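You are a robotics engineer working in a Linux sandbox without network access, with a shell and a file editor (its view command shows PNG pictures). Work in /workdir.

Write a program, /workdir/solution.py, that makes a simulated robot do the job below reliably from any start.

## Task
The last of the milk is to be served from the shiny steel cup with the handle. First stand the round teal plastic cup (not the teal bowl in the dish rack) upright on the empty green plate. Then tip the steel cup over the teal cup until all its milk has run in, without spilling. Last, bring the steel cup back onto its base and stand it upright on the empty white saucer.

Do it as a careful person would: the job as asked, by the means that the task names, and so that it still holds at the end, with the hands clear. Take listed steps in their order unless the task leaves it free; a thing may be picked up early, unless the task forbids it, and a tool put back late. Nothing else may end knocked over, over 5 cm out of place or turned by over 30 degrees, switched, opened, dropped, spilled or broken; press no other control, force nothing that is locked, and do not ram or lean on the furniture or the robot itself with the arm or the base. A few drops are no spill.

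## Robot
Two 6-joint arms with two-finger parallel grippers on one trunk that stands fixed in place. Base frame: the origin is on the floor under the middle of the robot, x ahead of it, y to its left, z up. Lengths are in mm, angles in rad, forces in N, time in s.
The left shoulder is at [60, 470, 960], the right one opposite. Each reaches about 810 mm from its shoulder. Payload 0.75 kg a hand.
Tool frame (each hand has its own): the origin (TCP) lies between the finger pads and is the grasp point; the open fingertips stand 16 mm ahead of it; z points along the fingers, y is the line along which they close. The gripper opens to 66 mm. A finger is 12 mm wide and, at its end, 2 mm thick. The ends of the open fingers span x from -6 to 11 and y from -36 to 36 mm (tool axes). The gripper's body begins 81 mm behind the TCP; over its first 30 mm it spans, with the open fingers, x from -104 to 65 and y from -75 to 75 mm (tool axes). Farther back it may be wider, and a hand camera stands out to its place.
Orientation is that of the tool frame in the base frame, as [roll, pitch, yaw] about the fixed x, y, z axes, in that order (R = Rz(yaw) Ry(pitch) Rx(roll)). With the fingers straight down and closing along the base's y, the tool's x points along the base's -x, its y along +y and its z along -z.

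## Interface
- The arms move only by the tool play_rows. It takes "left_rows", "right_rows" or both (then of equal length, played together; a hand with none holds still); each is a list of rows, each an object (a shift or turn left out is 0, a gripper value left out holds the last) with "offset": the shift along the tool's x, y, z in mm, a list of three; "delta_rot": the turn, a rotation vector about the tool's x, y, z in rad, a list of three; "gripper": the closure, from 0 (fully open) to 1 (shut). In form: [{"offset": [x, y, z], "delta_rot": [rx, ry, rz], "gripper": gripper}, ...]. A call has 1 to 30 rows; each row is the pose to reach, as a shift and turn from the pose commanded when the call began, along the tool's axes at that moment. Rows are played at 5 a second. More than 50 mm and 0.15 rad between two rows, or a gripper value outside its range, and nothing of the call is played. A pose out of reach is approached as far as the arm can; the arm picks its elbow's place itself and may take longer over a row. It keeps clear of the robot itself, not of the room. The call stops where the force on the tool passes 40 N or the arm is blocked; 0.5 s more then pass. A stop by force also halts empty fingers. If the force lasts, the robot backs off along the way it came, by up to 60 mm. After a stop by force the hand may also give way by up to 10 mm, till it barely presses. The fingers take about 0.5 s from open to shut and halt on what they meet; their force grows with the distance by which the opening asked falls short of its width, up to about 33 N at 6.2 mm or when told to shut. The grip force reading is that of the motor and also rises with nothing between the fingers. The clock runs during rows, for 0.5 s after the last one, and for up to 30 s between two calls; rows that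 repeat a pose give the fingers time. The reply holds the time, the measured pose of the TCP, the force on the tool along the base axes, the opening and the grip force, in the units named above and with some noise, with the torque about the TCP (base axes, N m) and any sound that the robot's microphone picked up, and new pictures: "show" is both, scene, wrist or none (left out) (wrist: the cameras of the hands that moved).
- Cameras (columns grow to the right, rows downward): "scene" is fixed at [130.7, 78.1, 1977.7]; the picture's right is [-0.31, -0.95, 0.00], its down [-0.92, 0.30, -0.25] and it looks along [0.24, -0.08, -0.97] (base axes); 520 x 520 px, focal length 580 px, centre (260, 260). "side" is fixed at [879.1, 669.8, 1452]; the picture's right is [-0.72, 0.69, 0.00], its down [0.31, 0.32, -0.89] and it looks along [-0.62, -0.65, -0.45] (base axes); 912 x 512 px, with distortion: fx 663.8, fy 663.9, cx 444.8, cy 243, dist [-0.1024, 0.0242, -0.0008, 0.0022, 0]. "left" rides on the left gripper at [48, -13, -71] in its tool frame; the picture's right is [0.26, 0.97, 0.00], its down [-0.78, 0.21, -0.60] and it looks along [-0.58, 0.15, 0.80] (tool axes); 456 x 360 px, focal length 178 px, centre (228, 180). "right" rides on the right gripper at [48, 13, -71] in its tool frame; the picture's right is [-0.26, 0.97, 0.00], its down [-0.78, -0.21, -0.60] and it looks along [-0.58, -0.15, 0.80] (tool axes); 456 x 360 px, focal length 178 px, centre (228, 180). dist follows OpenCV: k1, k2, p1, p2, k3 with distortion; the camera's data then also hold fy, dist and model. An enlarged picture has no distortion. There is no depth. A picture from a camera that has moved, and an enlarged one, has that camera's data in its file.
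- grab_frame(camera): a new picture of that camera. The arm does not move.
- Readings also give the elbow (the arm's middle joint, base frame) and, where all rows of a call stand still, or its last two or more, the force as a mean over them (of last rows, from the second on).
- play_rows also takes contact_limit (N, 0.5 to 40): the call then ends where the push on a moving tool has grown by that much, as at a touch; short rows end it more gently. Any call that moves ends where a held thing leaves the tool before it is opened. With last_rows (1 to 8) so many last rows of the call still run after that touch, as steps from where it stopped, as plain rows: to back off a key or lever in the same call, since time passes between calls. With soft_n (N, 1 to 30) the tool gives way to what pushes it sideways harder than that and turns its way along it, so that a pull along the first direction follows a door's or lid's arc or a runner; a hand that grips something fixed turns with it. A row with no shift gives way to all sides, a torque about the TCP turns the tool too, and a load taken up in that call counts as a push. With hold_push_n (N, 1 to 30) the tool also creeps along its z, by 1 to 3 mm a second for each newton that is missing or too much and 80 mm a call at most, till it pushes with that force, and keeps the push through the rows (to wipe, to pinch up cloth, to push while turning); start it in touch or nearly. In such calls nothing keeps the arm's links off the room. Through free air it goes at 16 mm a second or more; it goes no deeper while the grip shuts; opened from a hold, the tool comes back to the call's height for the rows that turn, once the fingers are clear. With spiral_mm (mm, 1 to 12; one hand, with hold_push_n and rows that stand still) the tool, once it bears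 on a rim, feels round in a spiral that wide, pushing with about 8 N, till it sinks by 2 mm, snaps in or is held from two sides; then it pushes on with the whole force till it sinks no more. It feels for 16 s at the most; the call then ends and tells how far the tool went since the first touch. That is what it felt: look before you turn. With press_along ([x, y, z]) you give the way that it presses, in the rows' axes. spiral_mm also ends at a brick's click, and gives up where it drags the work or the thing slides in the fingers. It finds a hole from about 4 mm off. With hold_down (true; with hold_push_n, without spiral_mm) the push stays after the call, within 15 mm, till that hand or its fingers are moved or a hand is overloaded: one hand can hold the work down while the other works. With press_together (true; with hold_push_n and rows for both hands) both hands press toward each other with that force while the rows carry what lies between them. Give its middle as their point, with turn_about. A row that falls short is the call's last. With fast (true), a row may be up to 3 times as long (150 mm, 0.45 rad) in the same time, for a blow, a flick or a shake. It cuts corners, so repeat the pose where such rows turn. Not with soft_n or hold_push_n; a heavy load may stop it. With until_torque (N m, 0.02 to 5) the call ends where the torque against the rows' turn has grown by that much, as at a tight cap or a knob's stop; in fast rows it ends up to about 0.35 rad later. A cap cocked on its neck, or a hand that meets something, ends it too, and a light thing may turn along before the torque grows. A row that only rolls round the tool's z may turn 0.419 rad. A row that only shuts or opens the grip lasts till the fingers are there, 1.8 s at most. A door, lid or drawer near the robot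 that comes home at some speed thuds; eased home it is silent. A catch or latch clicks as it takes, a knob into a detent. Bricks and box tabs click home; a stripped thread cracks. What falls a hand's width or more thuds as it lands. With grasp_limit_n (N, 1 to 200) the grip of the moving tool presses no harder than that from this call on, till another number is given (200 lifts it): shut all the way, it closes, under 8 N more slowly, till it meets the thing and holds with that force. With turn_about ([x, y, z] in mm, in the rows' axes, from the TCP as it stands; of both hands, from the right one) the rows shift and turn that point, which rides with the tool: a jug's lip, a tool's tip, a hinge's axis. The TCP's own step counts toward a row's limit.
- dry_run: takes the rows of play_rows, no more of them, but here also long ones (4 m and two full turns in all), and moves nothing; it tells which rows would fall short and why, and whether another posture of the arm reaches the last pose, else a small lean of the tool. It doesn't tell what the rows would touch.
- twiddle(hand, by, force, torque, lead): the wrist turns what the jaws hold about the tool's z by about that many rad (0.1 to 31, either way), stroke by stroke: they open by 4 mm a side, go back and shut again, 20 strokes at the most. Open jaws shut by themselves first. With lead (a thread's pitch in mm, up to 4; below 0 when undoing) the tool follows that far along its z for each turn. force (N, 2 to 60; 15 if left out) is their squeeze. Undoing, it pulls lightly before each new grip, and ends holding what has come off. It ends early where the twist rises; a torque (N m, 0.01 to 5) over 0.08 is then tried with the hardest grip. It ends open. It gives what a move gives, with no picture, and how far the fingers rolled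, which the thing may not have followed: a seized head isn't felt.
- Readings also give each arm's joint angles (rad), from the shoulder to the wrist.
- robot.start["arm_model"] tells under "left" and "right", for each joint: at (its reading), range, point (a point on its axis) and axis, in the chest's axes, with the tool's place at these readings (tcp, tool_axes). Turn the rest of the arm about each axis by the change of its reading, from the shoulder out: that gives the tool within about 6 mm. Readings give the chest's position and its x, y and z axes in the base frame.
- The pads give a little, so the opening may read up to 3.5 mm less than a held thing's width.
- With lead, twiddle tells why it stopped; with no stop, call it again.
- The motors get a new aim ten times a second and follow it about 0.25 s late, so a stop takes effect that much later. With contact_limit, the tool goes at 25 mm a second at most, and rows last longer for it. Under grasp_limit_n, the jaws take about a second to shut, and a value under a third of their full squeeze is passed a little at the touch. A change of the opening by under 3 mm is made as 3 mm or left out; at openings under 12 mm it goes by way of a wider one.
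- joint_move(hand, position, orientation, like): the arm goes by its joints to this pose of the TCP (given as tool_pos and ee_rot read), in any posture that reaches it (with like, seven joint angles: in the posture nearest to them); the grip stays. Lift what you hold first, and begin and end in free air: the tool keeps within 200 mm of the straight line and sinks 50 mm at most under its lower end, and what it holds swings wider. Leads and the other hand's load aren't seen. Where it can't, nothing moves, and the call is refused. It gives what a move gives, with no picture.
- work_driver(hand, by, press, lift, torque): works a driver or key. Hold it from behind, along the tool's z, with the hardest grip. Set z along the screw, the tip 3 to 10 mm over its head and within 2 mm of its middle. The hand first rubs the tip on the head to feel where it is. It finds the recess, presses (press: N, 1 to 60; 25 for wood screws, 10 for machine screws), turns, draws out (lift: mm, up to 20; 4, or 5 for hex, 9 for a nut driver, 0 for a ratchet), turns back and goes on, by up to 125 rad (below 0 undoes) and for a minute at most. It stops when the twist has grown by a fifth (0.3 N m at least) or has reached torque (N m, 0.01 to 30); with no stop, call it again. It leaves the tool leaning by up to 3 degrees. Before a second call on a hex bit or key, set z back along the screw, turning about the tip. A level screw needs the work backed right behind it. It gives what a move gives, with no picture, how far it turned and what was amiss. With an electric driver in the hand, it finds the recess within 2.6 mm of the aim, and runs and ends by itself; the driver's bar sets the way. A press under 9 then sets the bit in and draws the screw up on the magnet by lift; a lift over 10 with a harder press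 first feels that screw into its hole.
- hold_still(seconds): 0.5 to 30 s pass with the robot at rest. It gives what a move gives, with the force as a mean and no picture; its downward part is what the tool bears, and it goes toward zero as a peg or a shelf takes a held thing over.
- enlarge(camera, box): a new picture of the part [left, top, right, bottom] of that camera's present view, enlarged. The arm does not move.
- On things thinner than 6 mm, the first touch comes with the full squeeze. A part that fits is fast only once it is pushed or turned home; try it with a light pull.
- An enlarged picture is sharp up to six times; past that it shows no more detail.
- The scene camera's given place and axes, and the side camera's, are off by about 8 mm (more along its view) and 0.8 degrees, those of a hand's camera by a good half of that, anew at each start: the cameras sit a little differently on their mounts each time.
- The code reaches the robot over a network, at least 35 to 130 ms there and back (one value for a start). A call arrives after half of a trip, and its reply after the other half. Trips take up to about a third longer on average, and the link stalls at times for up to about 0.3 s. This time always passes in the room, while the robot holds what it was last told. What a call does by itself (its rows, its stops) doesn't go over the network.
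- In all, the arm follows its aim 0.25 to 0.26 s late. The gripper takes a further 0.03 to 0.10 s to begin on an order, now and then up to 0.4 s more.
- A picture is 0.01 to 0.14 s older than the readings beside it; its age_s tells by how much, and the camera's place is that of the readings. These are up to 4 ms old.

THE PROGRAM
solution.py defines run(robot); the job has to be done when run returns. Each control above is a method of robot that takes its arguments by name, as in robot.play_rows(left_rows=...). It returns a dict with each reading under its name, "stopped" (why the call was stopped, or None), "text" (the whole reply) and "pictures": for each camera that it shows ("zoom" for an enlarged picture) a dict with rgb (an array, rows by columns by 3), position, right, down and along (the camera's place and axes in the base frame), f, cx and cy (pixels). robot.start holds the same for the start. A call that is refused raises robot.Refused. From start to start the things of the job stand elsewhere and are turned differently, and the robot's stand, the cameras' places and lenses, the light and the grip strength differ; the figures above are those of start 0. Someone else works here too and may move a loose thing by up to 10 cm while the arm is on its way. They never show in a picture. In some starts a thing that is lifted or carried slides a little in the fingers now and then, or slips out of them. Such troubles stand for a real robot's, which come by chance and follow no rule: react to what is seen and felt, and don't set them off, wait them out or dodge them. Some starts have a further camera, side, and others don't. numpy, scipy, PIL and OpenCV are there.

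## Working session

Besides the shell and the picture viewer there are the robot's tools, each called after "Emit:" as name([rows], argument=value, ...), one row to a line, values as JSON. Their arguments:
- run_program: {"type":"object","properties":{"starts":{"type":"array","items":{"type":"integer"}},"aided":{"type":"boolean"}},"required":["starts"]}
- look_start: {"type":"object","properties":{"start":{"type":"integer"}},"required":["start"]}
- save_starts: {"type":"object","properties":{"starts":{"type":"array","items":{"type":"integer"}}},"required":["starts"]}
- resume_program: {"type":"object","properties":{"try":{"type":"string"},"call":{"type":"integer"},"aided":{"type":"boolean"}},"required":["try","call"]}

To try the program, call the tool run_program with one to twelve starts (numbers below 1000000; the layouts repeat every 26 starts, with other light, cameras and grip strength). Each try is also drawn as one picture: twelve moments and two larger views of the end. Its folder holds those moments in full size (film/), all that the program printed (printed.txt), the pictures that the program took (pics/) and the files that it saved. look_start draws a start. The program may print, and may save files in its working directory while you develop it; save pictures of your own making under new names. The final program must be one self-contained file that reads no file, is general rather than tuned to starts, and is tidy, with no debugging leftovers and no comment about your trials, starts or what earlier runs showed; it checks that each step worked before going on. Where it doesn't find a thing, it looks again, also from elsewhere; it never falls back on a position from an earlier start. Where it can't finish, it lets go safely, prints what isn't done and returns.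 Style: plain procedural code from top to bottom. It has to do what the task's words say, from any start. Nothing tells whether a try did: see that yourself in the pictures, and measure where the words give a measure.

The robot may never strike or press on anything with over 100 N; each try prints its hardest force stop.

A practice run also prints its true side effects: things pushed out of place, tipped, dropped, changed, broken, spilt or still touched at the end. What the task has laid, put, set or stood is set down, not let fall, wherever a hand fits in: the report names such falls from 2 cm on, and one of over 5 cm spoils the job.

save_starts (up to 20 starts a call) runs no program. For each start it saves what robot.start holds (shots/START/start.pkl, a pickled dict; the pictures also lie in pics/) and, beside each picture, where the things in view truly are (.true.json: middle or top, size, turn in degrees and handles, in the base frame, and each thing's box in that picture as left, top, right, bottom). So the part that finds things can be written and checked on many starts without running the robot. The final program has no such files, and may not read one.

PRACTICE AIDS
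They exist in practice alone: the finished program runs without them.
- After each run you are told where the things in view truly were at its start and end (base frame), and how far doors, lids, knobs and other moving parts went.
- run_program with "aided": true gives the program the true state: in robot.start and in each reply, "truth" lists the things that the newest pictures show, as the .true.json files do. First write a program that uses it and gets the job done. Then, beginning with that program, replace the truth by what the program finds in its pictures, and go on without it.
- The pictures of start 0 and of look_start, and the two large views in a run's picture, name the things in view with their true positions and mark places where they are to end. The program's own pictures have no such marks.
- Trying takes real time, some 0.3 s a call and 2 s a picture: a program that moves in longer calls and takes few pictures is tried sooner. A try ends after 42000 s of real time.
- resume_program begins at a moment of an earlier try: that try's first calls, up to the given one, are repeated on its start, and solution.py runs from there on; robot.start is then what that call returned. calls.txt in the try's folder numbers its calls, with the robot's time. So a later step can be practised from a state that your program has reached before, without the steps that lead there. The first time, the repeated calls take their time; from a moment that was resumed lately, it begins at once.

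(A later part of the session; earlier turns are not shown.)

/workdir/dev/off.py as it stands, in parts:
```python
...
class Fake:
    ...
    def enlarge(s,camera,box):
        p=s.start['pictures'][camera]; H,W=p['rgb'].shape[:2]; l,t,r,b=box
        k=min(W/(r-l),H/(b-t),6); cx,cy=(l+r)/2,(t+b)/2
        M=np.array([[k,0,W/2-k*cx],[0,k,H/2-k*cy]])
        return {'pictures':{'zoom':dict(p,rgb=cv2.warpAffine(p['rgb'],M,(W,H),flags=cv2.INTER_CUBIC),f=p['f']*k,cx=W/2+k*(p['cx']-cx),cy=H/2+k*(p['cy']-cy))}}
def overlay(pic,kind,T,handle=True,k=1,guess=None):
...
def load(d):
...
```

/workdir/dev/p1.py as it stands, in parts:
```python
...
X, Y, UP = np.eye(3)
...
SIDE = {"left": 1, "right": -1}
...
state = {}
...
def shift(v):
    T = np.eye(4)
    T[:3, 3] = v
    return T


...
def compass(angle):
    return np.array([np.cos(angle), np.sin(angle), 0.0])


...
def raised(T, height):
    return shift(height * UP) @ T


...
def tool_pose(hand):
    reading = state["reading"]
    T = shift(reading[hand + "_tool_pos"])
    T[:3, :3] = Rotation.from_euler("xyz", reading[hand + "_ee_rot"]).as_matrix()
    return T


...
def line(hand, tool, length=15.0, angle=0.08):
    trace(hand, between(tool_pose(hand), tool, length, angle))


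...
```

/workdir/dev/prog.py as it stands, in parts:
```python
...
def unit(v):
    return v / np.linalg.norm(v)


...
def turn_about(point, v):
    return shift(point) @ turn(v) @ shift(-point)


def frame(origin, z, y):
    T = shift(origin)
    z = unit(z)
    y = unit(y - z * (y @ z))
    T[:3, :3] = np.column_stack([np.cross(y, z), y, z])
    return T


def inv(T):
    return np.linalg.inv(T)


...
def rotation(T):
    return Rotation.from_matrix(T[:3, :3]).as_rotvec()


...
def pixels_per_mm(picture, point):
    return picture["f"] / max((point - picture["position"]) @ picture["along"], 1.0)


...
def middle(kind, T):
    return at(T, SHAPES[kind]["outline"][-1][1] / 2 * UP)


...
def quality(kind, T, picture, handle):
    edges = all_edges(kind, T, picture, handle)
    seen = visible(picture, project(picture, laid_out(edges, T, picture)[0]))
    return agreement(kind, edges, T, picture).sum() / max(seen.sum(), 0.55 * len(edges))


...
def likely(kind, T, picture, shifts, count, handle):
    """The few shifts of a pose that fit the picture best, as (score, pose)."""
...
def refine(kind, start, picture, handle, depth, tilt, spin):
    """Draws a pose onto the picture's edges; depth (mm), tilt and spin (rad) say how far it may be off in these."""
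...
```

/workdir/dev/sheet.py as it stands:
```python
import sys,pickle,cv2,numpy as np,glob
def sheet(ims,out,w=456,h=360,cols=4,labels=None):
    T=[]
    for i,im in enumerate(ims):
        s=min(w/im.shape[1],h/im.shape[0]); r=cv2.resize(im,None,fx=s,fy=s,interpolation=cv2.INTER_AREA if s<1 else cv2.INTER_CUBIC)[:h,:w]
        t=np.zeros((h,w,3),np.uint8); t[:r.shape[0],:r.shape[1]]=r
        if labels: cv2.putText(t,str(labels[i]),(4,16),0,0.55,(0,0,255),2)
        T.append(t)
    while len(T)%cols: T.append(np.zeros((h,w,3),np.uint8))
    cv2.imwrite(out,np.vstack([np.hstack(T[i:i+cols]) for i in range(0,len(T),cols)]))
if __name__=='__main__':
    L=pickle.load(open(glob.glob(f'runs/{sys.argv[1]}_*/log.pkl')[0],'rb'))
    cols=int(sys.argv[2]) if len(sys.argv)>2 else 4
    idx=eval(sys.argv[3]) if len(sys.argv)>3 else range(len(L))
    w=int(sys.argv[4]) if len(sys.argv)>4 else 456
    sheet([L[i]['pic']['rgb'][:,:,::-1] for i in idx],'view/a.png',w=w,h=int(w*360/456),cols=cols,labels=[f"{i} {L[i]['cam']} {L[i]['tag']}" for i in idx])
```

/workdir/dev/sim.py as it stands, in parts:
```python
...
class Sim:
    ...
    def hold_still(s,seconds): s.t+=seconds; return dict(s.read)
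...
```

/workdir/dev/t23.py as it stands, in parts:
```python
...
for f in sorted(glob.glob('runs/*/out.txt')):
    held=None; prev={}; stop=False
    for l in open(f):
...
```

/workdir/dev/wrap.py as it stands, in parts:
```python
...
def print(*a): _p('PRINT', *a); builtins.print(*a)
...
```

```bash
cd /workdir; export OMP_NUM_THREADS=1; sed -i 's/held=None; prev={}; stop=False/held=taking=None; prev={}; stop=False/' dev/t23.py; python3 dev/t23.py > /tmp/o.txt; grep -c empty /tmp/o.txt; grep empty /tmp/o.txt | sort -k3 -n | tail -12 | cut -c1-110; grep -v empty /tmp/o.txt | tail -62| cut -c1-120
```

```text
0
10.70 024_start18 c110]  -1 8.84 619 [39.  81.4] [-19.1  -3.9] -2.9 24 
10.76 024_start18 c109]  -1 8.9 620 [40.6 81.7] [-1.6 -0.3] -12.2 12 
10.77 024_start3 c76]   0 8.84 644 [32.3 63.6] [-7.6 11.6] -4.1 20 
10.82 024_start12 c149]  -1 8.95 622 [35.  55.3] [-2.1 -0.8] -10.5 12 
10.84 024_start11 c92]   -1 8.89 650 [32.8 64.4] [-5.9 15.6] 0.5 20 
10.88 024_start11 c91]   -1 8.94 646 [33.6 60.4] [-0.8  4. ] 13.4 25 
10.95 024_start3 c117]  0 9.06 630 [36.1 55. ] [-3.2  0. ] -10.7 12 
10.98 024_start2 c86]   0 9.09 628 [36.8 56.5] [-3.3 -0.2] -10.2 13 
11.04 024_start11 c90]   -1 9.06 658 [34.8 60.7] [-1.2 -0.3] -14.3 14 
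11.07 024_start11 c89]   -1 9.11 655 [35.5 56.5] [-0.7  4.2] 12.9 27 
11.09 024_start12 c147]  -1 9.19 631 [38.2 50.3] [-3.1 -0.5] -7.4 13 
11.09 024_start3 c116]  0 9.17 640 [37.4 56. ] [-1.3 -1. ] -5.7 20 
11.12 024_start2 c85]   0 9.2 637 [38.2 57.4] [-1.4 -0.9] -12.4 13 
11.16 019_start0 c200]  0 9.27 628 [39.7 46.8] [-0.3  0.6] 21.9 31 
11.25 024_start11 c88]   -1 9.25 666 [37.  56.9] [-1.5 -0.4] -9.3 14 
11.26 019_start0 c197]  0 9.38 627 [41.8 41.8] [-1.9  4.4] 21.0 29 
11.26 024_start11 c87]   -1 9.27 663 [37.5 52.1] [-0.5  4.8] 10.2 21 
11.30 024_start12 c146]  -1 9.38 641 [40.6 50.4] [-2.4 -0.1] -12.2 13 
11.39 024_start12 c143]  -1 9.46 644 [42.  42.4] [-2.4 -1.1] -12.6 12 
11.48 024_start11 c86]   -1 9.45 675 [39.7 51.8] [-2.2  0.3] -7.9 18 
11.50 024_start12 c199]  -1 9.45 683 [41.1 65.9] [-2.3 -6.4] -13.6 13 
11.60 024_start12 c141]  -1 9.64 652 [45.  36.3] [-2.7 -0.3] -9.2 13 
11.65 024_start11 c84]   -1 9.62 678 [42.3 49.1] [-2.4 -1.1] -11.6 12 
11.83 024_start12 c140]  -1 9.84 661 [48.  35.4] [-3.   0.9] -5.0 22 
11.88 024_start11 c83]   -1 9.82 688 [45.3 48.5] [-3.   0.6] -12.4 12 
11.89 024_start12 c137]  -1 9.91 661 [50.5 26. ] [-3.5  0.2] -10.2 12 
11.91 024_start11 c81]   -1 9.83 692 [45.4 49.1] [-0.1 -0.6] -2.6 12 STOP
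11.93 019_start2 c139]  -1 9.85 695 [45.7 52.1] [0.  0.1] -3.0 11 STOP
11.96 019_start2 c132]  -1 9.87 697 [46. 52.] [-0.1  0.1] -3.6 16 STOP
11.98 019_start2 c128]  -1 9.89 696 [46.5 52.4] [-0.5 -0.6] -13.3 14 
11.98 024_start11 c80]   -1 9.88 697 [46.1 49.9] [-0.7 -0.8] -12.1 38 
11.98 019_start12 c125]  -1 9.85 709 [45.  54.1] [-0.9  0.5] -5.9 29 
11.99 024_start11 c78]   -1 9.89 700 [46.1 50.7] [-0.1 -0.8] 1.0 3 STOP
12.06 019_start2 c125]  -1 9.96 702 [47.4 50.8] [-0.9  0.6] -10.1 34 
12.07 024_start11 c77]   -1 9.95 707 [46.9 50.9] [-0.8 -0.2] -16.4 25 
12.08 024_start12 c136]  -1 10.06 670 [52.6 27.1] [-2.1 -1.1] -6.8 18 
12.08 019_start12 c173]  -1 9.94 712 [46.4 51.5] [0.  0.9] -0.4 3 STOP
12.09 024_start11 c75]   -1 9.96 709 [46.9 51.5] [ 0.  -0.6] 0.6 1 STOP
12.10 019_start12 c172]  -1 9.96 712 [46.9 52.4] [-0.5 -0.9] -13.8 14 
12.11 019_start2 c123]  -1 9.99 704 [47.8 49.4] [-0.3  0.5] -3.1 14 STOP
12.12 024_start12 c134]  -1 10.09 676 [52.7 27. ] [-0.1  0.2] -10.2 32 STOP
12.15 024_start11 c74]   -1 10.01 714 [47.6 51.8] [-0.7 -0.3] -16.2 33 
12.16 019_start12 c171]  -1 10.01 714 [47.6 50.3] [-0.7  2.1] -4.1 23 
12.18 019_start2 c119]  -1 10.05 710 [48.1 39. ] [-0.7  3.8] -6.5 27 STOP
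12.18 024_start11 c72]   -1 10.03 718 [47.8 52.1] [-0.2 -0.3] -0.7 3 STOP
12.21 019_start12 c170]  -1 10.06 716 [48.3 49.4] [-0.7  0.9] 3.5 13 STOP
12.26 024_start11 c71]   -1 10.09 723 [49.  52.4] [-1.2 -0.3] -12.4 24 
12.27 019_start12 c168]  -1 10.11 719 [49.1 47.8] [-0.7  1.3] 0.0 0 STOP
12.28 024_start12 c133]  -1 10.23 684 [54.8 28.8] [-2.1 -1.8] -0.8 36 
12.32 019_start11 c313]  -1 10.15 725 [49.8 50.3] [-0.6 -3.3] -14.0 14 
12.33 019_start11 c315]  -1 10.15 726 [49. 45.] [0.  0.3] -4.6 15 STOP
12.34 024_start12 c131]  -1 10.27 690 [55.2 28.6] [-0.4  0.2] 5.1 20 STOP
12.35 019_start12 c120]  -1 10.17 725 [50.  48.1] [-0.5 -6.7] -13.5 14 
12.35 019_start12 c164]  -1 10.18 722 [50.2 45.2] [-0.3  1. ] 2.1 14 STOP
12.37 024_start12 c129]  -1 10.29 695 [55.1 30. ] [ 0.1 -1.5] 2.2 12 STOP
12.45 019_start11 c351]  -1 10.27 728 [51.7 44.3] [-0.1  0.8] -4.4 27 STOP
12.47 024_start12 c126]  -1 10.35 705 [55.6 30.8] [-0.4 -0.4] -14.8 37 
12.49 019_start11 c346]  -1 10.29 731 [52.2 45.5] [-0.5 -4.5] -12.8 13 
12.51 024_start12 c124]  -1 10.38 709 [56.  30.6] [-0.4  0.1] 4.0 16 STOP
12.56 024_start12 c122]  -1 10.42 715 [56.3 31.4] [-0.3 -0.8] 3.8 16 STOP
12.68 024_start12 c116]  -1 10.5 728 [57.1 32.6] [-0.1 -1. ] 2.1 6 STOP
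12.77 024_start12 c112]  -1 10.56 736 [58.  33.3] [-0.6 -0.5] 0.4 0 STOP
```

```bash
cd /workdir; cat > dev/e10.py <<'EOF'

np.set_printoptions(precision=1, suppress=True, linewidth=200)
def run(robot):
    state.update(robot=robot,reading=robot.start,drift={h:np.array([0,1.,-1,0,0,0]) for h in SIDE}); h='left'
    out=open('out.txt','w',buffering=1)
    def show(tag):
        r=robot.enlarge(camera='side',box=[400,90,660,300]); tr=r['truth']; tr=tr['things'] if isinstance(tr,dict) else tr
        t=[t for t in tr if t['name']=='milk pot'][0]
        print(tag,r['clock'],np.array(r[h+'_tool_pos']),'o',r[h+'_opening'],r[h+'_grasp_force'],'pot',t['centre'],t['foot_top_z'],t['yaw'],t['tilt'],file=out)
    show('start')
    try:
        line(h,raised(tool_pose(h),32),6); show('up')
        for _ in range(4):
            state['reading']=robot.hold_still(seconds=2); show('wait')
        for _ in range(6):
            line(h,shift(12*UP-6*compass(-0.57))@tool_pose(h),3); show('up')
    except Trouble as t: print(t,file=out); show('end')
EOF
cat dev/p1.py dev/e10.py > solution.py
```

```text
(no output)
```

Emit:
resume_program(try="024_start2", call=84, aided=true)

```text
start 2: the program crashed; ended at 96 s after 1 calls; force stops 0; side effects: milk pot is still touched; picture: runs/026_start2/film.png
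truly, at the start (base frame, mm): plastic cup middle [613.0, -105.0, 925.0], turned 4.0 degrees; bread plate middle [434.0, -158.0, 911.0], turned 86.0 degrees; milk pot middle [582.0, 72.0, 942.0], turned 153.0 degrees; saucer middle [335.0, 157.0, 911.0], turned -21.0 degrees; wiping cloth middle [564.0, 350.0, 901.0], its own corners [[516.0, 451.0, 901.0], [514.0, 253.0, 901.0], [519.0, 250.0, 903.0], [517.0, 449.0, 904.0]], 53% lying open; strawberry middle [625.0, 514.0, 917.0], turned -91.0 degrees; fruit dish middle [640.0, 510.0, 921.0], turned -90.0 degrees; strawberry middle [657.0, 510.0, 920.0], turned -90.0 degrees; pestle middle [620.0, 680.0, 970.0], turned -90.0 degrees; milk jug middle [657.0, 340.0, 960.0], turned 0.0 degrees
truly, at the end (base frame, mm): plastic cup middle [439.0, -158.0, 934.0], turned 25.0 degrees; bread plate middle [434.0, -158.0, 911.0], turned 86.0 degrees; milk pot middle [585.0, 63.0, 944.0], turned 144.0 degrees; saucer middle [335.0, 157.0, 911.0], turned -21.0 degrees; wiping cloth middle [564.0, 350.0, 901.0], its own corners [[516.0, 451.0, 901.0], [514.0, 253.0, 901.0], [519.0, 250.0, 903.0], [517.0, 449.0, 904.0]], 53% lying open; milk jug middle [657.0, 340.0, 960.0], turned 0.0 degrees
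Traceback (most recent call last):
  File "solution.py", line 337, in run
    show('start')
    ~~~~^^^^^^^^^
  File "solution.py", line 336, in show
    print(tag,r['clock'],np.array(r[h+'_tool_pos']),'o',r[h+'_opening'],r[h+'_grasp_force'],'pot',t['centre'],t['foot_top_z'],t['yaw'],t['tilt'],file=out)
              ~^^^^^^^^^
KeyError: 'clock'
```

```bash
cd /workdir; cat $(ls -d runs/026*)/out.txt; grep -A22 "> opening 7.0" runs/024_start3/out.txt | cut -c1-150
```

```text
[  86.8 c73]   -> opening 7.0 level 1.4 grasp off [-1.4 -0.7 -1. ]
[  86.8 c73] carry [ 567.3 -178.6  933.4] yaw 157 lean [0. 0.]
[  88.8 c74]      right 6 [ 636.5 -183.7 1002.3] F [ -5.   -2.3 -13.6] o 2.6 q [ 30.7  32.8  63.9 -20.9  42.5   7.2]
[  90.0 c75]      right 3 [ 638.4 -180.4 1013.1] F [ 8.9  5.1 -9. ] o 2.6 q [ 31.1  32.3  63.6 -22.3  41.7   8.9]
[  92.9 c76]      right 11 [ 593.8 -182.2 1018.2] F [18.   8.8 -4.1] o 2.6 q [ 21.9  24.7  75.2  30.8  41.5 -67. ]
[  92.9 c77]   #27 peek carried true [ 565. -158.] foot 925.0 yaw 138 tilt 22 | held [ 567.1 -179.5  934.4] yaw 157 lean [-0.3 -0.3]
[  92.9 c77]   -> [ 567.1 -179.5  934.4] yaw 157 lean [-0.3 -0.3] opening 2.6
[  92.9 c77] put_down [ 567.3 -178.6  901.4] yaw 157 lean [0. 0.]
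[  94.2 c78]      right 3 [ 595.1 -182.5 1014.6] F [4.3 1.  3.1] o 2.6 q [ 21.8  24.8  76.1  32.   40.2 -68.4]
[  95.0 c79]      right 1 [ 595.1 -182.5 1012.1] F [3.5 1.2 2.5] o 2.6 q [ 21.8  24.9  76.5  32.2  39.8 -68.5]
[  95.9 c80]      right 1 [ 594.7 -182.9 1008.5] F [2.5 1.3 2.4] o 2.6 q [ 21.8  25.   77.   32.6  39.3 -69. ]
[  96.7 c81]      right 1 [ 594.4 -182.9 1005.5] F [ 2.6 -0.4  3. ] o 2.6 q [ 21.8  25.   77.4  32.9  38.9 -69.4]
[  97.5 c82]      right 1 [ 595.  -182.6 1002.6] F [4.3 2.  3. ] o 2.6 q [ 21.8  25.3  77.6  33.2  38.6 -69.8]
[  98.3 c83]      right 1 [ 595.1 -182.7  999.8] F [3.8 1.3 2.9] o 2.6 q [ 21.8  25.4  78.   33.6  38.1 -70.3]
[  99.2 c84]      right 1 [ 594.5 -182.4  997. ] F [4.  2.2 3.2] o 2.6 q [ 21.8  25.5  78.4  34.1  37.7 -70.9]
[ 100.0 c85]      right 1 [ 594.2 -182.7  993.9] F [2.8 1.3 2.4] o 2.6 q [ 21.8  25.5  78.9  34.5  37.2 -71.4]
[ 100.8 c86]      right 1 [ 594.6 -182.6  991.1] F [4.5 0.2 3.6] o 2.6 q [ 21.8  25.7  79.2  34.7  36.9 -71.7]
[ 101.6 c87]      right 1 [ 594.7 -182.6  987.8] F [3.7 1.7 2.9] o 2.6 q [ 21.8  26.   79.4  35.1  36.4 -72.2]
[ 102.5 c88]      right 1 [ 594.5 -182.5  986.3] F [-0.4 -0.3  2.5] o 2.6 q [ 21.8  26.   79.8  35.5  36.1 -72.5]
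[ 103.3 c89]      right 1 [ 595.3 -182.   986.1] F [4.1 1.6 5.5] o 2.6 q [ 21.8  26.1  79.8  36.2  35.8 -73.1]
[ 104.1 c90]      right 1 [ 595.7 -182.   985.8] F [4.6 0.7 7.4] o 2.6 q [ 21.7  26.1  80.   36.7  35.4 -73.5]
[ 104.9 c91]      right 1 [ 596.5 -182.1  985.6] F [7.9 1.8 9.4] o 2.6 q [ 21.7  26.1  80.3  37.5  34.9 -74. ]
[ 104.9 c92]   #28 peek letgo true [ 570. -158.] foot 892.0 yaw 138 tilt 23 | held [ 571.2 -176.8  901.5] yaw 157 lean [ 1.3 -1.3]
--
[ 186.7 c162]   -> opening 7.0 level -11.6 grasp off [ 0.  -0.7  0.7]
[ 186.7 c162] pour 
[ 186.7 c162] carry [ 324.5 -310.4  987.4] yaw -162 lean [0. 0.]
[ 190.0 c163]      right 12 [ 463.6 -113.3  997.1] F [ -0.6   0.1 -14.9] o 7.2 q [ 28.1  16.6  96.6  62.6  44.5 -96.2]
[ 191.2 c164]      right 3 [ 464.4 -113.2 1010.4] F [ -0.2   0.6 -13.5] o 7.2 q [ 28.1  15.4  96.1  62.4  44.6 -96.4]
[ 196.5 c165]      right 23 [ 254.7 -333.5 1040.8] F [12.7  0.9 -3.1] o 7.2 q [  -8.2  -25.4  135.9   54.8   87.8 -123.8]
[ 196.5 c166]   #51 peek carried true [ 332.2 -317.7] foot 1003.0 yaw -163 tilt 1 | held [ 324.  -311.8  987.8] yaw -162 lean [ 0.6 -0.7]
[ 196.5 c166]   -> [ 324.  -311.8  987.8] yaw -162 lean [ 0.6 -0.7] opening 7.2
[ 196.5 c166] post_watch 
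[ 201.5 c167]      left 21 [ 307.6 -143.3 1105.7] F [-14.4  26.4 -10.7] o 66.1 q [ 63.2  37.3  38.3  18.8  59.1 -24.6]
[ 201.5 c167]   -> left [ 307.6 -143.3 1105.7] q=[-63.2  36.9  38.9 -18.8  58.9  24.6]
[ 201.5 c167] guide 
[ 201.5 c168]   #52 guide left pot 0.68 [ 333.  -339.4 1002.1] yaw -162 lean [-0.2 -0.7] moved [ 10.  -27.4   3. ] true [ 331.2 -317.7] foot 1002.0 ya
[ 201.5 c169]   #53 guide left cup 0.88 [ 357.9 -335.5  910.9] yaw -166 lean [-1.8 -1.4] moved [ 11.5 -32.2   0.9] true [ 354. -321.] foot 909.0 yaw -
[ 201.5 c169]   -> place [ 344.2 -302.7  895. ] held [ 321.7 -310.6  986.3] yaw -162 lean [1.7 0.7]
[ 201.5 c169] tip to (42, 24)
[ 206.3 c170]      right 18 [ 256.1 -284.2 1082.5] F [-10.7  -3.7 -10.1] o 7.2 q [  6.3 -27.4 128.1  55.4  82.2 -57.6]
[ 206.3 c170] guide 
[ 206.3 c171]   #54 guide left pot 0.64 [ 274.6 -300.3 1014.9] yaw 169 lean [ 3.1 43.3] moved [-10.5  18.2   6.8] true [ 292. -292.] foot 981.0 yaw 17
[ 206.3 c172]   #55 still_there left cup 0.89 [ 357.6 -336.2  911.6] yaw -166 lean [-2.3 -1.4] moved [-0.3 -0.7  0.7] true [ 354. -321.] foot 909.0 ya
[ 206.3 c172]   -> place [ 348.4 -319.5  887.7] held [ 267.9 -291.4  993.7] yaw 170 lean [ 4.6 44.7]
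[ 208.4 c173]      right 6 [ 260.1 -307.6 1076.8] F [-0.4  2.5  0.7] o 7.2 q [ -1.4 -26.2 129.8  57.   87.3 -68.7]
[ 208.4 c173] tip to (56, 12)
```

```bash
cd /workdir; sed -i "s/r\['clock'\],np.array(r\[h+'_tool_pos'\]),'o',r\[h+'_opening'\],r\[h+'_grasp_force'\]/state['reading'].get('clock'),tool_pose(h)[:3,3],'o',opening_of(h),state['reading'][h+'_grasp_force']/" dev/e10.py; cat dev/p1.py dev/e10.py > solution.py; python3 - <<'EOF'
import pickle
s=pickle.load(open('/workdir/shots/2/start.pkl','rb')); print(list(s))
EOF
```

```text
['stopped', 'text', 'clock', 'left_tool_pos', 'left_ee_rot', 'left_ft_force', 'left_moment', 'left_opening', 'left_grasp_force', 'left_joint angles', 'left_elbow', 'right_tool_pos', 'right_ee_rot', 'right_ft_force', 'right_moment', 'right_opening', 'right_grasp_force', 'right_joint angles', 'right_elbow', 'chest position', 'chest axes', 'pictures', 'arm_model']
```

Emit:
resume_program(try="024_start2", call=83, aided=true)

```text
start 2: the program ran to its end; ended at 113 s after 15 calls; force stops 0; side effects: milk pot tipped; spilled 56 ml or g; milk pot was dropped, not set down; something was spilt; picture: runs/027_start2/film.png
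truly, at the start (base frame, mm): plastic cup middle [613.0, -105.0, 925.0], turned 4.0 degrees; bread plate middle [434.0, -158.0, 911.0], turned 86.0 degrees; milk pot middle [582.0, 72.0, 942.0], turned 153.0 degrees; saucer middle [335.0, 157.0, 911.0], turned -21.0 degrees; wiping cloth middle [564.0, 350.0, 901.0], its own corners [[516.0, 451.0, 901.0], [514.0, 253.0, 901.0], [519.0, 250.0, 903.0], [517.0, 449.0, 904.0]], 53% lying open; strawberry middle [625.0, 514.0, 917.0], turned -91.0 degrees; fruit dish middle [640.0, 510.0, 921.0], turned -90.0 degrees; strawberry middle [657.0, 510.0, 920.0], turned -90.0 degrees; pestle middle [620.0, 680.0, 970.0], turned -90.0 degrees; milk jug middle [657.0, 340.0, 960.0], turned 0.0 degrees
truly, at the end (base frame, mm): plastic cup middle [439.0, -158.0, 934.0], turned 25.0 degrees; bread plate middle [434.0, -158.0, 911.0], turned 86.0 degrees; milk pot middle [581.0, -33.0, 932.0], turned -164.0 degrees; saucer middle [335.0, 157.0, 911.0], turned -21.0 degrees; milk jug middle [657.0, 340.0, 960.0], turned 0.0 degrees; wiping cloth middle [564.0, 350.0, 901.0], its own corners [[516.0, 451.0, 901.0], [514.0, 253.0, 901.0], [519.0, 250.0, 903.0], [517.0, 449.0, 904.0]], 53% lying open
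```

```bash
cd /workdir; cat $(ls -d runs/027*)/out.txt
```

```text
start 95.3 [549.6  53.5 983.2] o 7.0 33.5 pot [585.0, 63.0, 944.0] [900.0, 988.0] 144.0 2
up 97.3 [ 546.7   54.1 1008.9] o 4.8 32.9 pot [586.0, 54.0, 969.0] [911.0, 1026.0] 138.0 13
wait 100.2 [ 546.9   54.  1011.1] o 4.8 33.0 pot [586.0, 54.0, 971.0] [913.0, 1028.0] 138.0 13
wait 102.9 [ 546.8   54.1 1012.8] o 4.8 33.7 pot [586.0, 54.0, 973.0] [915.0, 1030.0] 138.0 13
wait 105.7 [ 547.1   54.1 1014.4] o 4.8 33.3 pot [586.0, 54.0, 974.0] [916.0, 1032.0] 138.0 13
wait 108.5 [ 546.9   54.2 1015.4] o 4.8 32.9 pot [586.0, 54.0, 975.0] [918.0, 1033.0] 138.0 13
up 110.3 [ 542.2   57.7 1019. ] o 4.8 33.2 pot [581.0, 58.0, 978.0] [921.0, 1036.0] 138.0 12
the left arm was stopped: stopped in row 5 (left hand): the held thing left the tool; the commanded pose is now the measured one
end 113.0 [ 536.2   61.9 1044.6] o 0.0 25.7 pot [581.0, -33.0, 932.0] [868.0, 996.0] -164.0 87
```

```bash
cd /workdir; grep -l "left the tool" runs/*/out.txt runs/*/printed.txt; for f in $(grep -l "left the tool" runs/0[01]*/out.txt); do echo == $f; grep -B8 -A6 -m1 "left the tool" $f | cut -c1-170; done; grep "take \|opening\|peek\|PRINT" runs/019_start2/out.txt | cut -c1-150 | sed -n 12,50p
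```

```text
runs/019_start0/out.txt
runs/019_start11/out.txt
runs/024_start2/out.txt
runs/027_start2/out.txt
runs/019_start0/printed.txt
runs/019_start11/printed.txt
runs/024_start2/printed.txt
== runs/019_start0/out.txt
[  56.8 c54]      right 2 [295.7 -39.  943.5] F [-3.  -9.8 26.7] o 13.1 q [62.7 15.8 94.1 -4.4 49.6 -3.2]
[  58.4 c55]      right 2 [292.3 -38.3 940.9] F [-4.6 -3.8 32.5] o 16.1 q [63.1 16.2 93.9 -4.3 50.2 -3.2]
[  59.7 c56]    !! stopped in row 2 (right hand): the force on the tool passed its limit at 40 N (the readings are from after the stop); the commanded pose is now the mea
[  59.7 c56]      right 2 [293.4 -38.  942.1] F [2.9 3.8 4.3] o 14.7 q [62.9 16.  93.9 -4.2 49.9 -3.3]
[  59.7 c56] PRINT Trying again, because the right arm was stopped: stopped in row 2 (right hand): the force on the tool passed its limit at 40 N (the readings are from a
[  59.7 c56] clear_hands 
[  63.7 c57]      left 17 [ 295.9  472.5 1161.6] F [ 9.4 -0.3  9.6] o 66.0 q [ -1.9 -34.1 103.6   1.5  88.9  -1.7]
[  63.7 c57] carry [ 506.7 -274.   926.4] yaw 123 lean [-0.  0.]
[  65.5 c58]    !! stopped in row 4 (right hand): the held thing left the tool; the commanded pose is now the measured one ['stopped in row 4 (right hand): the held thing
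[  65.5 c58]      right 7 [293.  -36.3 962.8] F [2.1 6.2 3.6] o 3.0 q [63.  15.1 91.2 -3.9 53.6 -3.6]
[  65.5 c58] PRINT Trying again, because the right arm was stopped: stopped in row 4 (right hand): the held thing left the tool; the commanded pose is now the measured on
[  65.5 c58] clear_hands 
[  65.5 c58] carry [ 506.7 -274.   926.4] yaw 123 lean [-0.  0.]
[  66.9 c59]      right 4 [291.9 -37.7 976.7] F [-2.7 -7.9 -7.6] o 3.0 q [63.4 15.1 88.1 -4.5 58.6 -3.5]
[  68.0 c60]      right 2 [292.4 -34.  983.5] F [-4.7 -6.4 -8.4] o 3.0 q [63.4 15.1 86.9 -4.1 59.1 -3.5]
== runs/019_start11/out.txt
[  53.7 c46]   #15 still_there left plate 0.98 [ 335.  -107.5  884.6] yaw -0 lean [0.1 0.7] moved [ 0.7 -0.8  0.7] true [347. -73.] foot 900.0 yaw 88 tilt 0
[  53.7 c46]   -> place [341.1 -98.6 858.4] held [341.4 -89.4 898.2] yaw 27 lean [-0.  -1.5]
[  55.6 c47]    !! stopped in row 4 (right hand): the force on the tool passed its limit at 40 N (the readings are from after the stop); the commanded pose is now the mea
[  55.6 c47]      right 4 [300.7 -59.3 939.7] F [-2.4 -2.4  0.6] o 15.8 q [ 65.9  18.   91.2 -17.4  59.9  12. ]
[  55.6 c47] PRINT Trying again, because the right arm was stopped: stopped in row 4 (right hand): the force on the tool passed its limit at 40 N (the readings are from a
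[  55.6 c47] clear_hands 
[  60.5 c48]      left 21 [ 292.9  471.2 1164.6] F [ 8.5 -1.6 10.5] o 66.0 q [ -1.2 -34.6 103.2   1.1  89.5  -1.1]
[  60.5 c48] carry [ 568.5 -279.2  928.6] yaw -7 lean [-0. -0.]
[  62.4 c49]    !! stopped in row 4 (right hand): the held thing left the tool; the commanded pose is now the measured one ['stopped in row 4 (right hand): the held thing
[  62.4 c49]      right 8 [302.  -58.1 961.7] F [2.9 5.9 2.7] o 3.2 q [ 65.7  17.5  87.3 -16.3  64.8   9.9]
[  62.4 c49] PRINT Trying again, because the right arm was stopped: stopped in row 4 (right hand): the held thing left the tool; the commanded pose is now the measured on
[  62.4 c49] clear_hands 
[  62.4 c49] carry [ 568.5 -279.2  928.6] yaw -7 lean [-0. -0.]
[  64.1 c50]      right 5 [301.9 -58.7 981.5] F [-1.4 -6.  -7.4] o 3.2 q [ 65.7  17.5  83.3 -15.7  70.2   8.1]
[  65.1 c51]      right 2 [302.8 -57.2 989.5] F [-2.7 -6.9 -6.4] o 3.2 q [ 65.7  17.5  81.8 -15.7  71.5   8.1]
[  97.3 c86]   -> [546.2  60.7 926.8] yaw -38 lean [-0. -0.] opening 4.8
[ 102.8 c92]   #33 peek letgo true [551.4  48.8] foot 897.0 yaw -50 tilt 11 | held [544.9  53.9 905. ] yaw -39 lean [-1.6 -0.8]
[ 108.4 c96]   #34 peek put  | held 
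[ 113.2 c101] take right pot side=-1 q=[ 35.6  48.4  52.6  41.7  28.1 -41.7]
[ 133.4 c116]   #43 peek taken true [553.5  47.9] foot 900.0 yaw -46 tilt 0 | held [558.   45.2 905. ] yaw -51 lean [ 0. -0.]
[ 133.4 c116]   -> opening 9.3 level 5.0 grasp off [-0.  -0.2  1.7]
[ 138.9 c119] PRINT Trying again, because the right arm was stopped: stopped in row 2 (right hand): the force on the tool passed its limit at 52 N (th
[ 141.6 c121] PRINT Trying again, because the right arm was stopped: stopped in row 4 (right hand): the force on the tool passed its limit at 40 N (th
[ 144.4 c123] PRINT Trying again, because the right arm was stopped: stopped in row 4 (right hand): the force on the tool passed its limit at 40 N (th
[ 148.6 c126] PRINT Trying again, because the right arm was stopped: stopped in row 3 (right hand): the force on the tool passed its limit at 40 N (th
[ 153.2 c129] PRINT Trying again, because the right arm was stopped: stopped in row 4 (right hand): the force on the tool passed its limit at 40 N (th
[ 157.4 c132] PRINT Trying again, because the right arm was stopped: stopped in row 4 (right hand): the force on the tool passed its limit at 40 N (th
[ 162.2 c135] PRINT Trying again, because the right arm was stopped: stopped in row 4 (right hand): the force on the tool passed its limit at 40 N (th
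```

```bash
cd /workdir; export OMP_NUM_THREADS=1; ls -la runs/*/log.pkl | awk '{print $5,$9}'; cat > dev/t24.py <<'EOF'
import glob,prog
from off import *
np.set_printoptions(precision=1,suppress=True,linewidth=200)
def fit2(kind, guess, picture, reach, turned, tilt, n=6):
    pivot = middle(kind, guess)
    ray = unit(pivot - picture["position"])
    grid = np.arange(-reach, reach + 0.1, max(1.6, reach / 25, 1.1 / pixels_per_mm(picture, pivot)))
    deep = 0.8*min(reach, 40)
    depths = np.linspace(-deep, deep, 2*int(round(deep/(0.03*np.linalg.norm(pivot - picture["position"]))))+1)
    if len(depths)==1: depths=[0]
    shifts = np.stack(np.meshgrid(grid, grid, depths), -1).reshape(-1, 3) @ frame(pivot, ray, picture["down"])[:3, :3].T
    starts = [T for _, T in likely(kind, guess, picture, shifts, n, turned)]
    poses = [refine(kind, T, picture, turned, min(reach, 20) ** 2 / 20, tilt, tilt / 3 if turned else 0.2) for T in starts]
    return sorted(((quality(kind, T, picture, turned), T) for T in poses), key=lambda p: -p[0])
for d in sorted(glob.glob('runs/*/log.pkl')):
    try: L=load(d[5:-8])
    except Exception as e: continue
    for i,e in enumerate(L):
        if e['kind']=='pot' and e['tag']=='closer_look' and len(e['args'])==3 and e['args'][1] and e['score']>0.2:
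            e['pic']['mask']=e['pic']['mask'].astype(np.float32)
            r=fit2('pot',e['guess'],e['pic'],*e['args']); s,T=r[0]
            dd=np.linalg.norm(middle('pot',T)-middle('pot',e['T']))
            riv=[x for x,U in r if np.linalg.norm(middle('pot',U)-middle('pot',T))>5]
            print(d[5:-8],i,e['args'][0],'old %.2f new %.2f diff %.1f rival %.2f'%(e['score'],s,dd,riv[0] if riv else 0),'from guess',(middle('pot',T)-middle('pot',e['guess'])),'dist %.0f'%np.linalg.norm(middle('pot',T)-e['pic']['position']),'<<<' if dd>2.5 else '')
EOF
python3 dev/t24.py > /tmp/o.txt; wc -l /tmp/o.txt; grep "024_\|<<<" /tmp/o.txt
```

```text
7696060 runs/004_start10/log.pkl
9597810 runs/006_start10/log.pkl
14353805 runs/007_start0/log.pkl
15848617 runs/007_start12/log.pkl
12376551 runs/007_start17/log.pkl
14358580 runs/007_start2/log.pkl
13366679 runs/007_start24/log.pkl
14359647 runs/007_start9/log.pkl
9109686 runs/008_start10/log.pkl
28885233 runs/009_start10/log.pkl
9527568 runs/010_start10/log.pkl
30295333 runs/011_start10/log.pkl
15503263 runs/013_start10/log.pkl
4337615 runs/017_start0/log.pkl
4337615 runs/017_start11/log.pkl
4337073 runs/017_start12/log.pkl
8249575 runs/017_start18/log.pkl
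4337615 runs/017_start2/log.pkl
10886496 runs/017_start3/log.pkl
9134592 runs/018_start0/log.pkl
16536696 runs/018_start11/log.pkl
9133770 runs/018_start12/log.pkl
13046836 runs/018_start18/log.pkl
9134592 runs/018_start2/log.pkl
28073035 runs/018_start3/log.pkl
40854497 runs/019_start2/log.pkl
12431145 runs/020_start18/log.pkl
12431145 runs/021_start18/log.pkl
1976347 runs/022_start18/log.pkl
866177 runs/023_start18/log.pkl
7431333 runs/024_start0/log.pkl
26772327 runs/024_start11/log.pkl
7241327 runs/024_start12/log.pkl
5353041 runs/024_start18/log.pkl
38293797 runs/024_start2/log.pkl
6884394 runs/024_start3/log.pkl
0 /tmp/o.txtTraceback (most recent call last):
  File "/workdir/dev/t24.py", line 19, in <module>
    if e['kind']=='pot' and e['tag']=='closer_look' and len(e['args'])==3 and e['args'][1] and e['score']>0.2:
       ~^^^^^^^^
KeyError: 'kind'
```

```bash
cd /workdir; export OMP_NUM_THREADS=1; sed -i "s/if e\['kind'\]=='pot' and e\['tag'\]=='closer_look' and len(e\['args'\])==3/if e.get('kind')=='pot' and e.get('tag') in ('closer_look','take') and len(e.get('args',()))==3/" dev/t24.py; python3 dev/t24.py > /tmp/o.txt; wc -l /tmp/o.txt; grep "024_\|<<<" /tmp/o.txt
```

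```text
44 /tmp/o.txt
019_start2 40 22 old 0.64 new 0.66 diff 4.5 rival 0.60 from guess [12.2  0.9  3. ] dist 178 <<<
019_start2 42 10 old 0.50 new 0.58 diff 2.9 rival 0.45 from guess [ 0.4  0.5 -0.6] dist 158 <<<
024_start0 31 22 old 0.69 new 0.58 diff 3.0 rival 0.51 from guess [ -4.2 -10.4  -4.5] dist 177 <<<
024_start0 32 10 old 0.76 new 0.76 diff 0.0 rival 0.38 from guess [ 1.1 -1.5  1.4] dist 140 
024_start0 42 22 old 0.60 new 0.61 diff 0.9 rival 0.39 from guess [  7.9 -15.4   1.2] dist 165 
024_start0 43 10 old 0.52 new 0.52 diff 0.3 rival 0.39 from guess [-2.9 -1.2  4.8] dist 132 
024_start0 44 10 old 0.55 new 0.55 diff 0.1 rival 0.46 from guess [-0.5  0.9 -0.7] dist 133 
024_start11 22 22 old 0.65 new 0.65 diff 0.0 rival 0.42 from guess [-2.5  4.9 -3.8] dist 176 
024_start11 23 10 old 0.52 new 0.60 diff 0.9 rival 0.46 from guess [-1.4  0.7  3.1] dist 153 
024_start11 24 10 old 0.54 new 0.66 diff 1.7 rival 0.41 from guess [ 1.3 -0.8  0.1] dist 158 
024_start12 21 22 old 0.66 new 0.64 diff 2.3 rival 0.51 from guess [-6.5  5.8 -9. ] dist 205 
024_start12 22 10 old 0.54 new 0.63 diff 1.6 rival 0.45 from guess [-3.2 -1.3  6.2] dist 152 
024_start12 23 10 old 0.62 new 0.61 diff 0.4 rival 0.39 from guess [ 0.7  0.4 -1. ] dist 163 
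024_start12 33 22 old 0.44 new 0.52 diff 19.4 rival 0.45 from guess [ 6.4  0.8 12.2] dist 161 <<<
024_start12 34 10 old 0.43 new 0.42 diff 8.2 rival 0.41 from guess [-7.9 -5.8 -5.2] dist 141 <<<
024_start12 35 10 old 0.52 new 0.58 diff 9.3 rival 0.43 from guess [-2.5 -9.2 -0.9] dist 137 <<<
024_start12 36 10 old 0.50 new 0.53 diff 13.8 rival 0.50 from guess [ -8.1 -11.2  -1.1] dist 135 <<<
024_start12 46 22 old 0.54 new 0.53 diff 4.8 rival 0.47 from guess [ -0.7 -12.4   8.7] dist 144 <<<
024_start12 47 10 old 0.40 new 0.55 diff 10.6 rival 0.39 from guess [14.   2.9  1.5] dist 148 <<<
024_start12 48 10 old 0.33 new 0.61 diff 11.2 rival 0.36 from guess [9.8 4.  1.1] dist 147 <<<
024_start18 21 22 old 0.54 new 0.63 diff 2.5 rival 0.58 from guess [-0.1 -7.6  4.1] dist 161 <<<
024_start18 22 10 old 0.56 new 0.56 diff 0.0 rival 0.34 from guess [ 1.3 -1.3  2.3] dist 140 
024_start18 23 10 old 0.39 new 0.49 diff 4.6 rival 0.36 from guess [ 0.8 -0.1 -0. ] dist 138 <<<
024_start18 24 10 old 0.54 new 0.54 diff 0.0 rival 0.43 from guess [ 0.5 -1.3  2.7] dist 137 
024_start18 25 10 old 0.57 new 0.48 diff 2.5 rival 0.43 from guess [-0.2 -0.3 -0.3] dist 137 <<<
024_start2 28 22 old 0.61 new 0.67 diff 0.3 rival 0.44 from guess [-5.1 -0.   4.2] dist 155 
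024_start2 29 10 old 0.68 new 0.68 diff 0.1 rival 0.45 from guess [-3.1  3.2 -3.5] dist 131 
024_start2 30 10 old 0.71 new 0.71 diff 0.0 rival 0.32 from guess [-0.6  0.5 -0.9] dist 129 
024_start2 237 45 old 0.24 new 0.23 diff 11.1 rival 0.21 from guess [ 28.4 -35.6   9.1] dist 269 <<<
024_start2 435 45 old 0.22 new 0.25 diff 26.4 rival 0.23 from guess [ 16.6 -31.9  15.6] dist 257 <<<
024_start3 22 22 old 0.59 new 0.64 diff 4.3 rival 0.57 from guess [-5.4 12.2 -1.3] dist 156 <<<
024_start3 23 10 old 0.50 new 0.50 diff 5.3 rival 0.49 from guess [-5.   0.3  4.7] dist 114 <<<
024_start3 24 10 old 0.53 new 0.60 diff 2.7 rival 0.41 from guess [ 0.3 -4.1  6.1] dist 114 <<<
024_start3 25 10 old 0.69 new 0.75 diff 5.2 rival 0.69 from guess [-3.  -2.8  1.9] dist 117 <<<
024_start3 35 22 old 0.68 new 0.76 diff 3.3 rival 0.46 from guess [-7.8  5.6  0.1] dist 168 <<<
024_start3 36 10 old 0.50 new 0.56 diff 3.1 rival 0.35 from guess [-2.3  2.7  3.9] dist 129 <<<
024_start3 37 10 old 0.52 new 0.67 diff 3.5 rival 0.33 from guess [-3.6 -0.8  2.3] dist 132 <<<
024_start3 47 22 old 0.55 new 0.46 diff 5.8 rival 0.46 from guess [-19.   14.5 -19.6] dist 182 <<<
024_start3 48 10 old 0.65 new 0.65 diff 0.1 rival 0.36 from guess [-1.1  5.7  6. ] dist 157 
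024_start3 49 10 old 0.67 new 0.67 diff 0.0 rival 0.46 from guess [ 1.4 -0.3  0.5] dist 155 
```

```bash
cd /workdir; export OMP_NUM_THREADS=1; cat > dev/t25.py <<'EOF'
import glob,prog
from off import *
rng=np.random.default_rng(0)
D=[]
for d in sorted(glob.glob('runs/*/log.pkl')):
    try: L=load(d[5:-8])
    except Exception as e: continue
    for i,e in enumerate(L):
        if e.get('kind')=='pot' and e.get('tag') in ('closer_look','take') and len(e.get('args',()))==3 and e['args'][1] and e['score']>0.3:
            e['pic']['mask']=e['pic']['mask'].astype(np.float32); e['name']=f'{d[5:-8]} {i}'
            pic=e['pic']; best=(e['score'],e['T']); t=time.time()
            for k in range(12):
                G=best[1] if k%3 else e['guess']; piv=middle('pot',G)
                G=turn_about(piv,rng.normal(size=3)*0.025)@G
                ray=unit(piv-pic['position']); R=14 if k%3==0 else 6
                g=np.arange(-R,R+.1,1.5); sh=np.stack(np.meshgrid(g,g,np.arange(-R-3,R+4,3.)),-1).reshape(-1,3)@frame(piv,ray,pic['down'])[:3,:3].T
                for _,T in likely('pot',G,pic,sh,2,True):
                    for _ in range(2):
                        T=refine('pot',T,pic,True,10,0.04,0.02); s=quality('pot',T,pic,True)
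                        if s>best[0]: best=(s,T)
            e['best']=best; e['pic']={k:v for k,v in pic.items() if isinstance(k,str)}
            print(e['name'],'old %.2f best %.2f'%(e['score'],best[0]),(middle('pot',best[1])-middle('pot',e['T'])).round(1),np.degrees(rotation(best[1]@inv(e['T']))).round(1),'%.1f'%(time.time()-t),flush=True)
            D.append(e)
pickle.dump(D,open('/tmp/close.pkl','wb'))
EOF
python3 dev/t25.py
```

```text
019_start2 28 old 0.51 best 0.73 [ 0.1 -0.  -0. ] [-0.1 -0.1  1.7] 0.7
019_start2 29 old 0.51 best 0.77 [-0.2  0.1  0.1] [-0.1  0.   1.6] 0.7
019_start2 30 old 0.52 best 0.76 [ 0.  -0.1 -0. ] [-0.3  0.1  1.9] 0.7
019_start2 40 old 0.64 best 0.72 [-1.9 -1.6  2.5] [ 4.  -2.5 -0.4] 0.6
019_start2 41 old 0.58 best 0.66 [-0.8 -1.4  1.5] [ 2.8 -3.  -1.2] 0.6
019_start2 42 old 0.50 best 0.65 [0.7 0.8 2. ] [ 2.8 -3.3  1.4] 0.6
024_start0 31 old 0.69 best 0.69 [ 0.1 -0.1 -0.1] [-0.  -0.1  0.2] 0.8
024_start0 32 old 0.76 best 0.76 [ 0.1  0.1 -0.1] [ 0.2 -0.1  0. ] 0.7
024_start0 42 old 0.60 best 0.71 [-2.2  1.7 -1.4] [4.1 2.9 1.7] 0.6
024_start0 43 old 0.52 best 0.58 [-6.8  1.8 -2. ] [ 3.8  0.1 -0.7] 0.6
024_start0 44 old 0.55 best 0.74 [ 1.3 -0.2 -1.1] [0.4 3.  2. ] 0.6
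024_start11 22 old 0.65 best 0.65 [0. 0. 0.] [0. 0. 0.] 0.6
024_start11 23 old 0.52 best 0.71 [ 2.6 -0.  -0.9] [ 0.1  2.3 -2.3] 0.5
024_start11 24 old 0.54 best 0.75 [ 2.6 -0.  -0.4] [ 0.3  2.2 -4.5] 0.5
024_start12 21 old 0.66 best 0.69 [-0.1 -1.6 -1. ] [-2.4  0.2  1.6] 0.6
024_start12 22 old 0.54 best 0.64 [-0.1  0.1  1.6] [-1.8  1.3  0. ] 0.7
024_start12 23 old 0.62 best 0.64 [ 0.3 -2.2 -1.3] [-2.7  1.  -0.4] 0.6
024_start12 33 old 0.44 best 0.69 [-11.7 -15.4  -0.2] [0.9 3.1 3.6] 0.6
024_start12 34 old 0.43 best 0.66 [ -4.1 -10.7   0.8] [2.2 0.1 0.2] 0.5
024_start12 35 old 0.52 best 0.70 [ -7.9 -11.8  -0.3] [ 1.2 -1.   2.4] 0.6
024_start12 36 old 0.50 best 0.61 [-4.7 -7.6  0.3] [ 1.5 -0.5  0.9] 0.5
024_start12 46 old 0.54 best 0.72 [12.9  3.8 -1.5] [2.3 1.  2.9] 0.6
024_start12 47 old 0.40 best 0.67 [9.5 3.2 1.2] [2.1 0.2 3. ] 0.5
024_start12 48 old 0.33 best 0.65 [10.5  4.   1.4] [1.7 0.2 1.6] 0.6
024_start18 21 old 0.54 best 0.63 [ 2.3 -0.8 -0.1] [0.2 0.1 0.9] 0.6
024_start18 22 old 0.56 best 0.61 [-0.6  0.1  0.4] [0.4 1.4 1.7] 0.5
024_start18 23 old 0.39 best 0.54 [ 3.5 -1.6  2. ] [-1.6 -4.3 -0.8] 0.5
024_start18 24 old 0.54 best 0.62 [-0.2  0.2  0.2] [-1.8  2.2  3.2] 0.5
024_start18 25 old 0.57 best 0.64 [-0.2 -0.1  0.2] [ 0.4 -1.8 -1.3] 0.5
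024_start2 28 old 0.61 best 0.73 [ 0.6 -0.3 -0.1] [-1.9 -1.   2.2] 0.7
024_start2 29 old 0.68 best 0.74 [ 0.5 -0.1 -0.3] [-1.  -1.4  2.2] 0.6
024_start2 30 old 0.71 best 0.73 [ 0.3 -0.2 -0.1] [-0.3 -0.3  2.3] 0.6
024_start3 22 old 0.59 best 0.65 [-1.3 -3.6  2.7] [-1.7 -1.5  3.3] 0.7
024_start3 23 old 0.50 best 0.71 [ 2.1 -5.   4. ] [-3.9 -4.5  0.1] 0.7
024_start3 24 old 0.53 best 0.81 [-3.1 -3.1  2.1] [-2.4 -0.1  3.5] 0.7
024_start3 25 old 0.69 best 0.83 [-3.7 -3.7  2.9] [-3.7  0.6  2.2] 0.7
024_start3 35 old 0.68 best 0.77 [-1.7 -1.9  2.2] [-2.6  1.4  3.1] 0.7
024_start3 36 old 0.50 best 0.71 [-3.4 -1.1  2.1] [-2.3  0.6  2.5] 0.7
024_start3 37 old 0.52 best 0.72 [-2.2 -0.2  2.7] [-2.9  0.6  2.9] 0.7
024_start3 47 old 0.55 best 0.73 [-0.4  0.1  1.1] [-3.3  0.6 -3.5] 0.6
024_start3 48 old 0.65 best 0.70 [ 1.8  1.1 -1.1] [ 0.1  0.7 -7.9] 0.5
024_start3 49 old 0.67 best 0.70 [-0.2 -0.1  0.3] [ 0.5 -1.4  1.8] 0.5
```

```bash
cd /workdir; export OMP_NUM_THREADS=1; cat > dev/t26.py <<'EOF'
from off import *
from sheet import sheet
D=pickle.load(open('/tmp/close.pkl','rb'))
names=['024_start0 43','024_start12 33','024_start12 36','024_start12 48','024_start18 23','024_start3 23','024_start3 48','019_start2 42']
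S=[e for e in D if e['name'] in names]
sheet([overlay(e['pic'],'pot',e['best'][1]) for e in S],'view/a.png',w=420,h=332,cols=4,labels=[e['name']+' %.2f'%e['best'][0] for e in S])
EOF
python3 dev/t26.py
```

```text
(no output)
```

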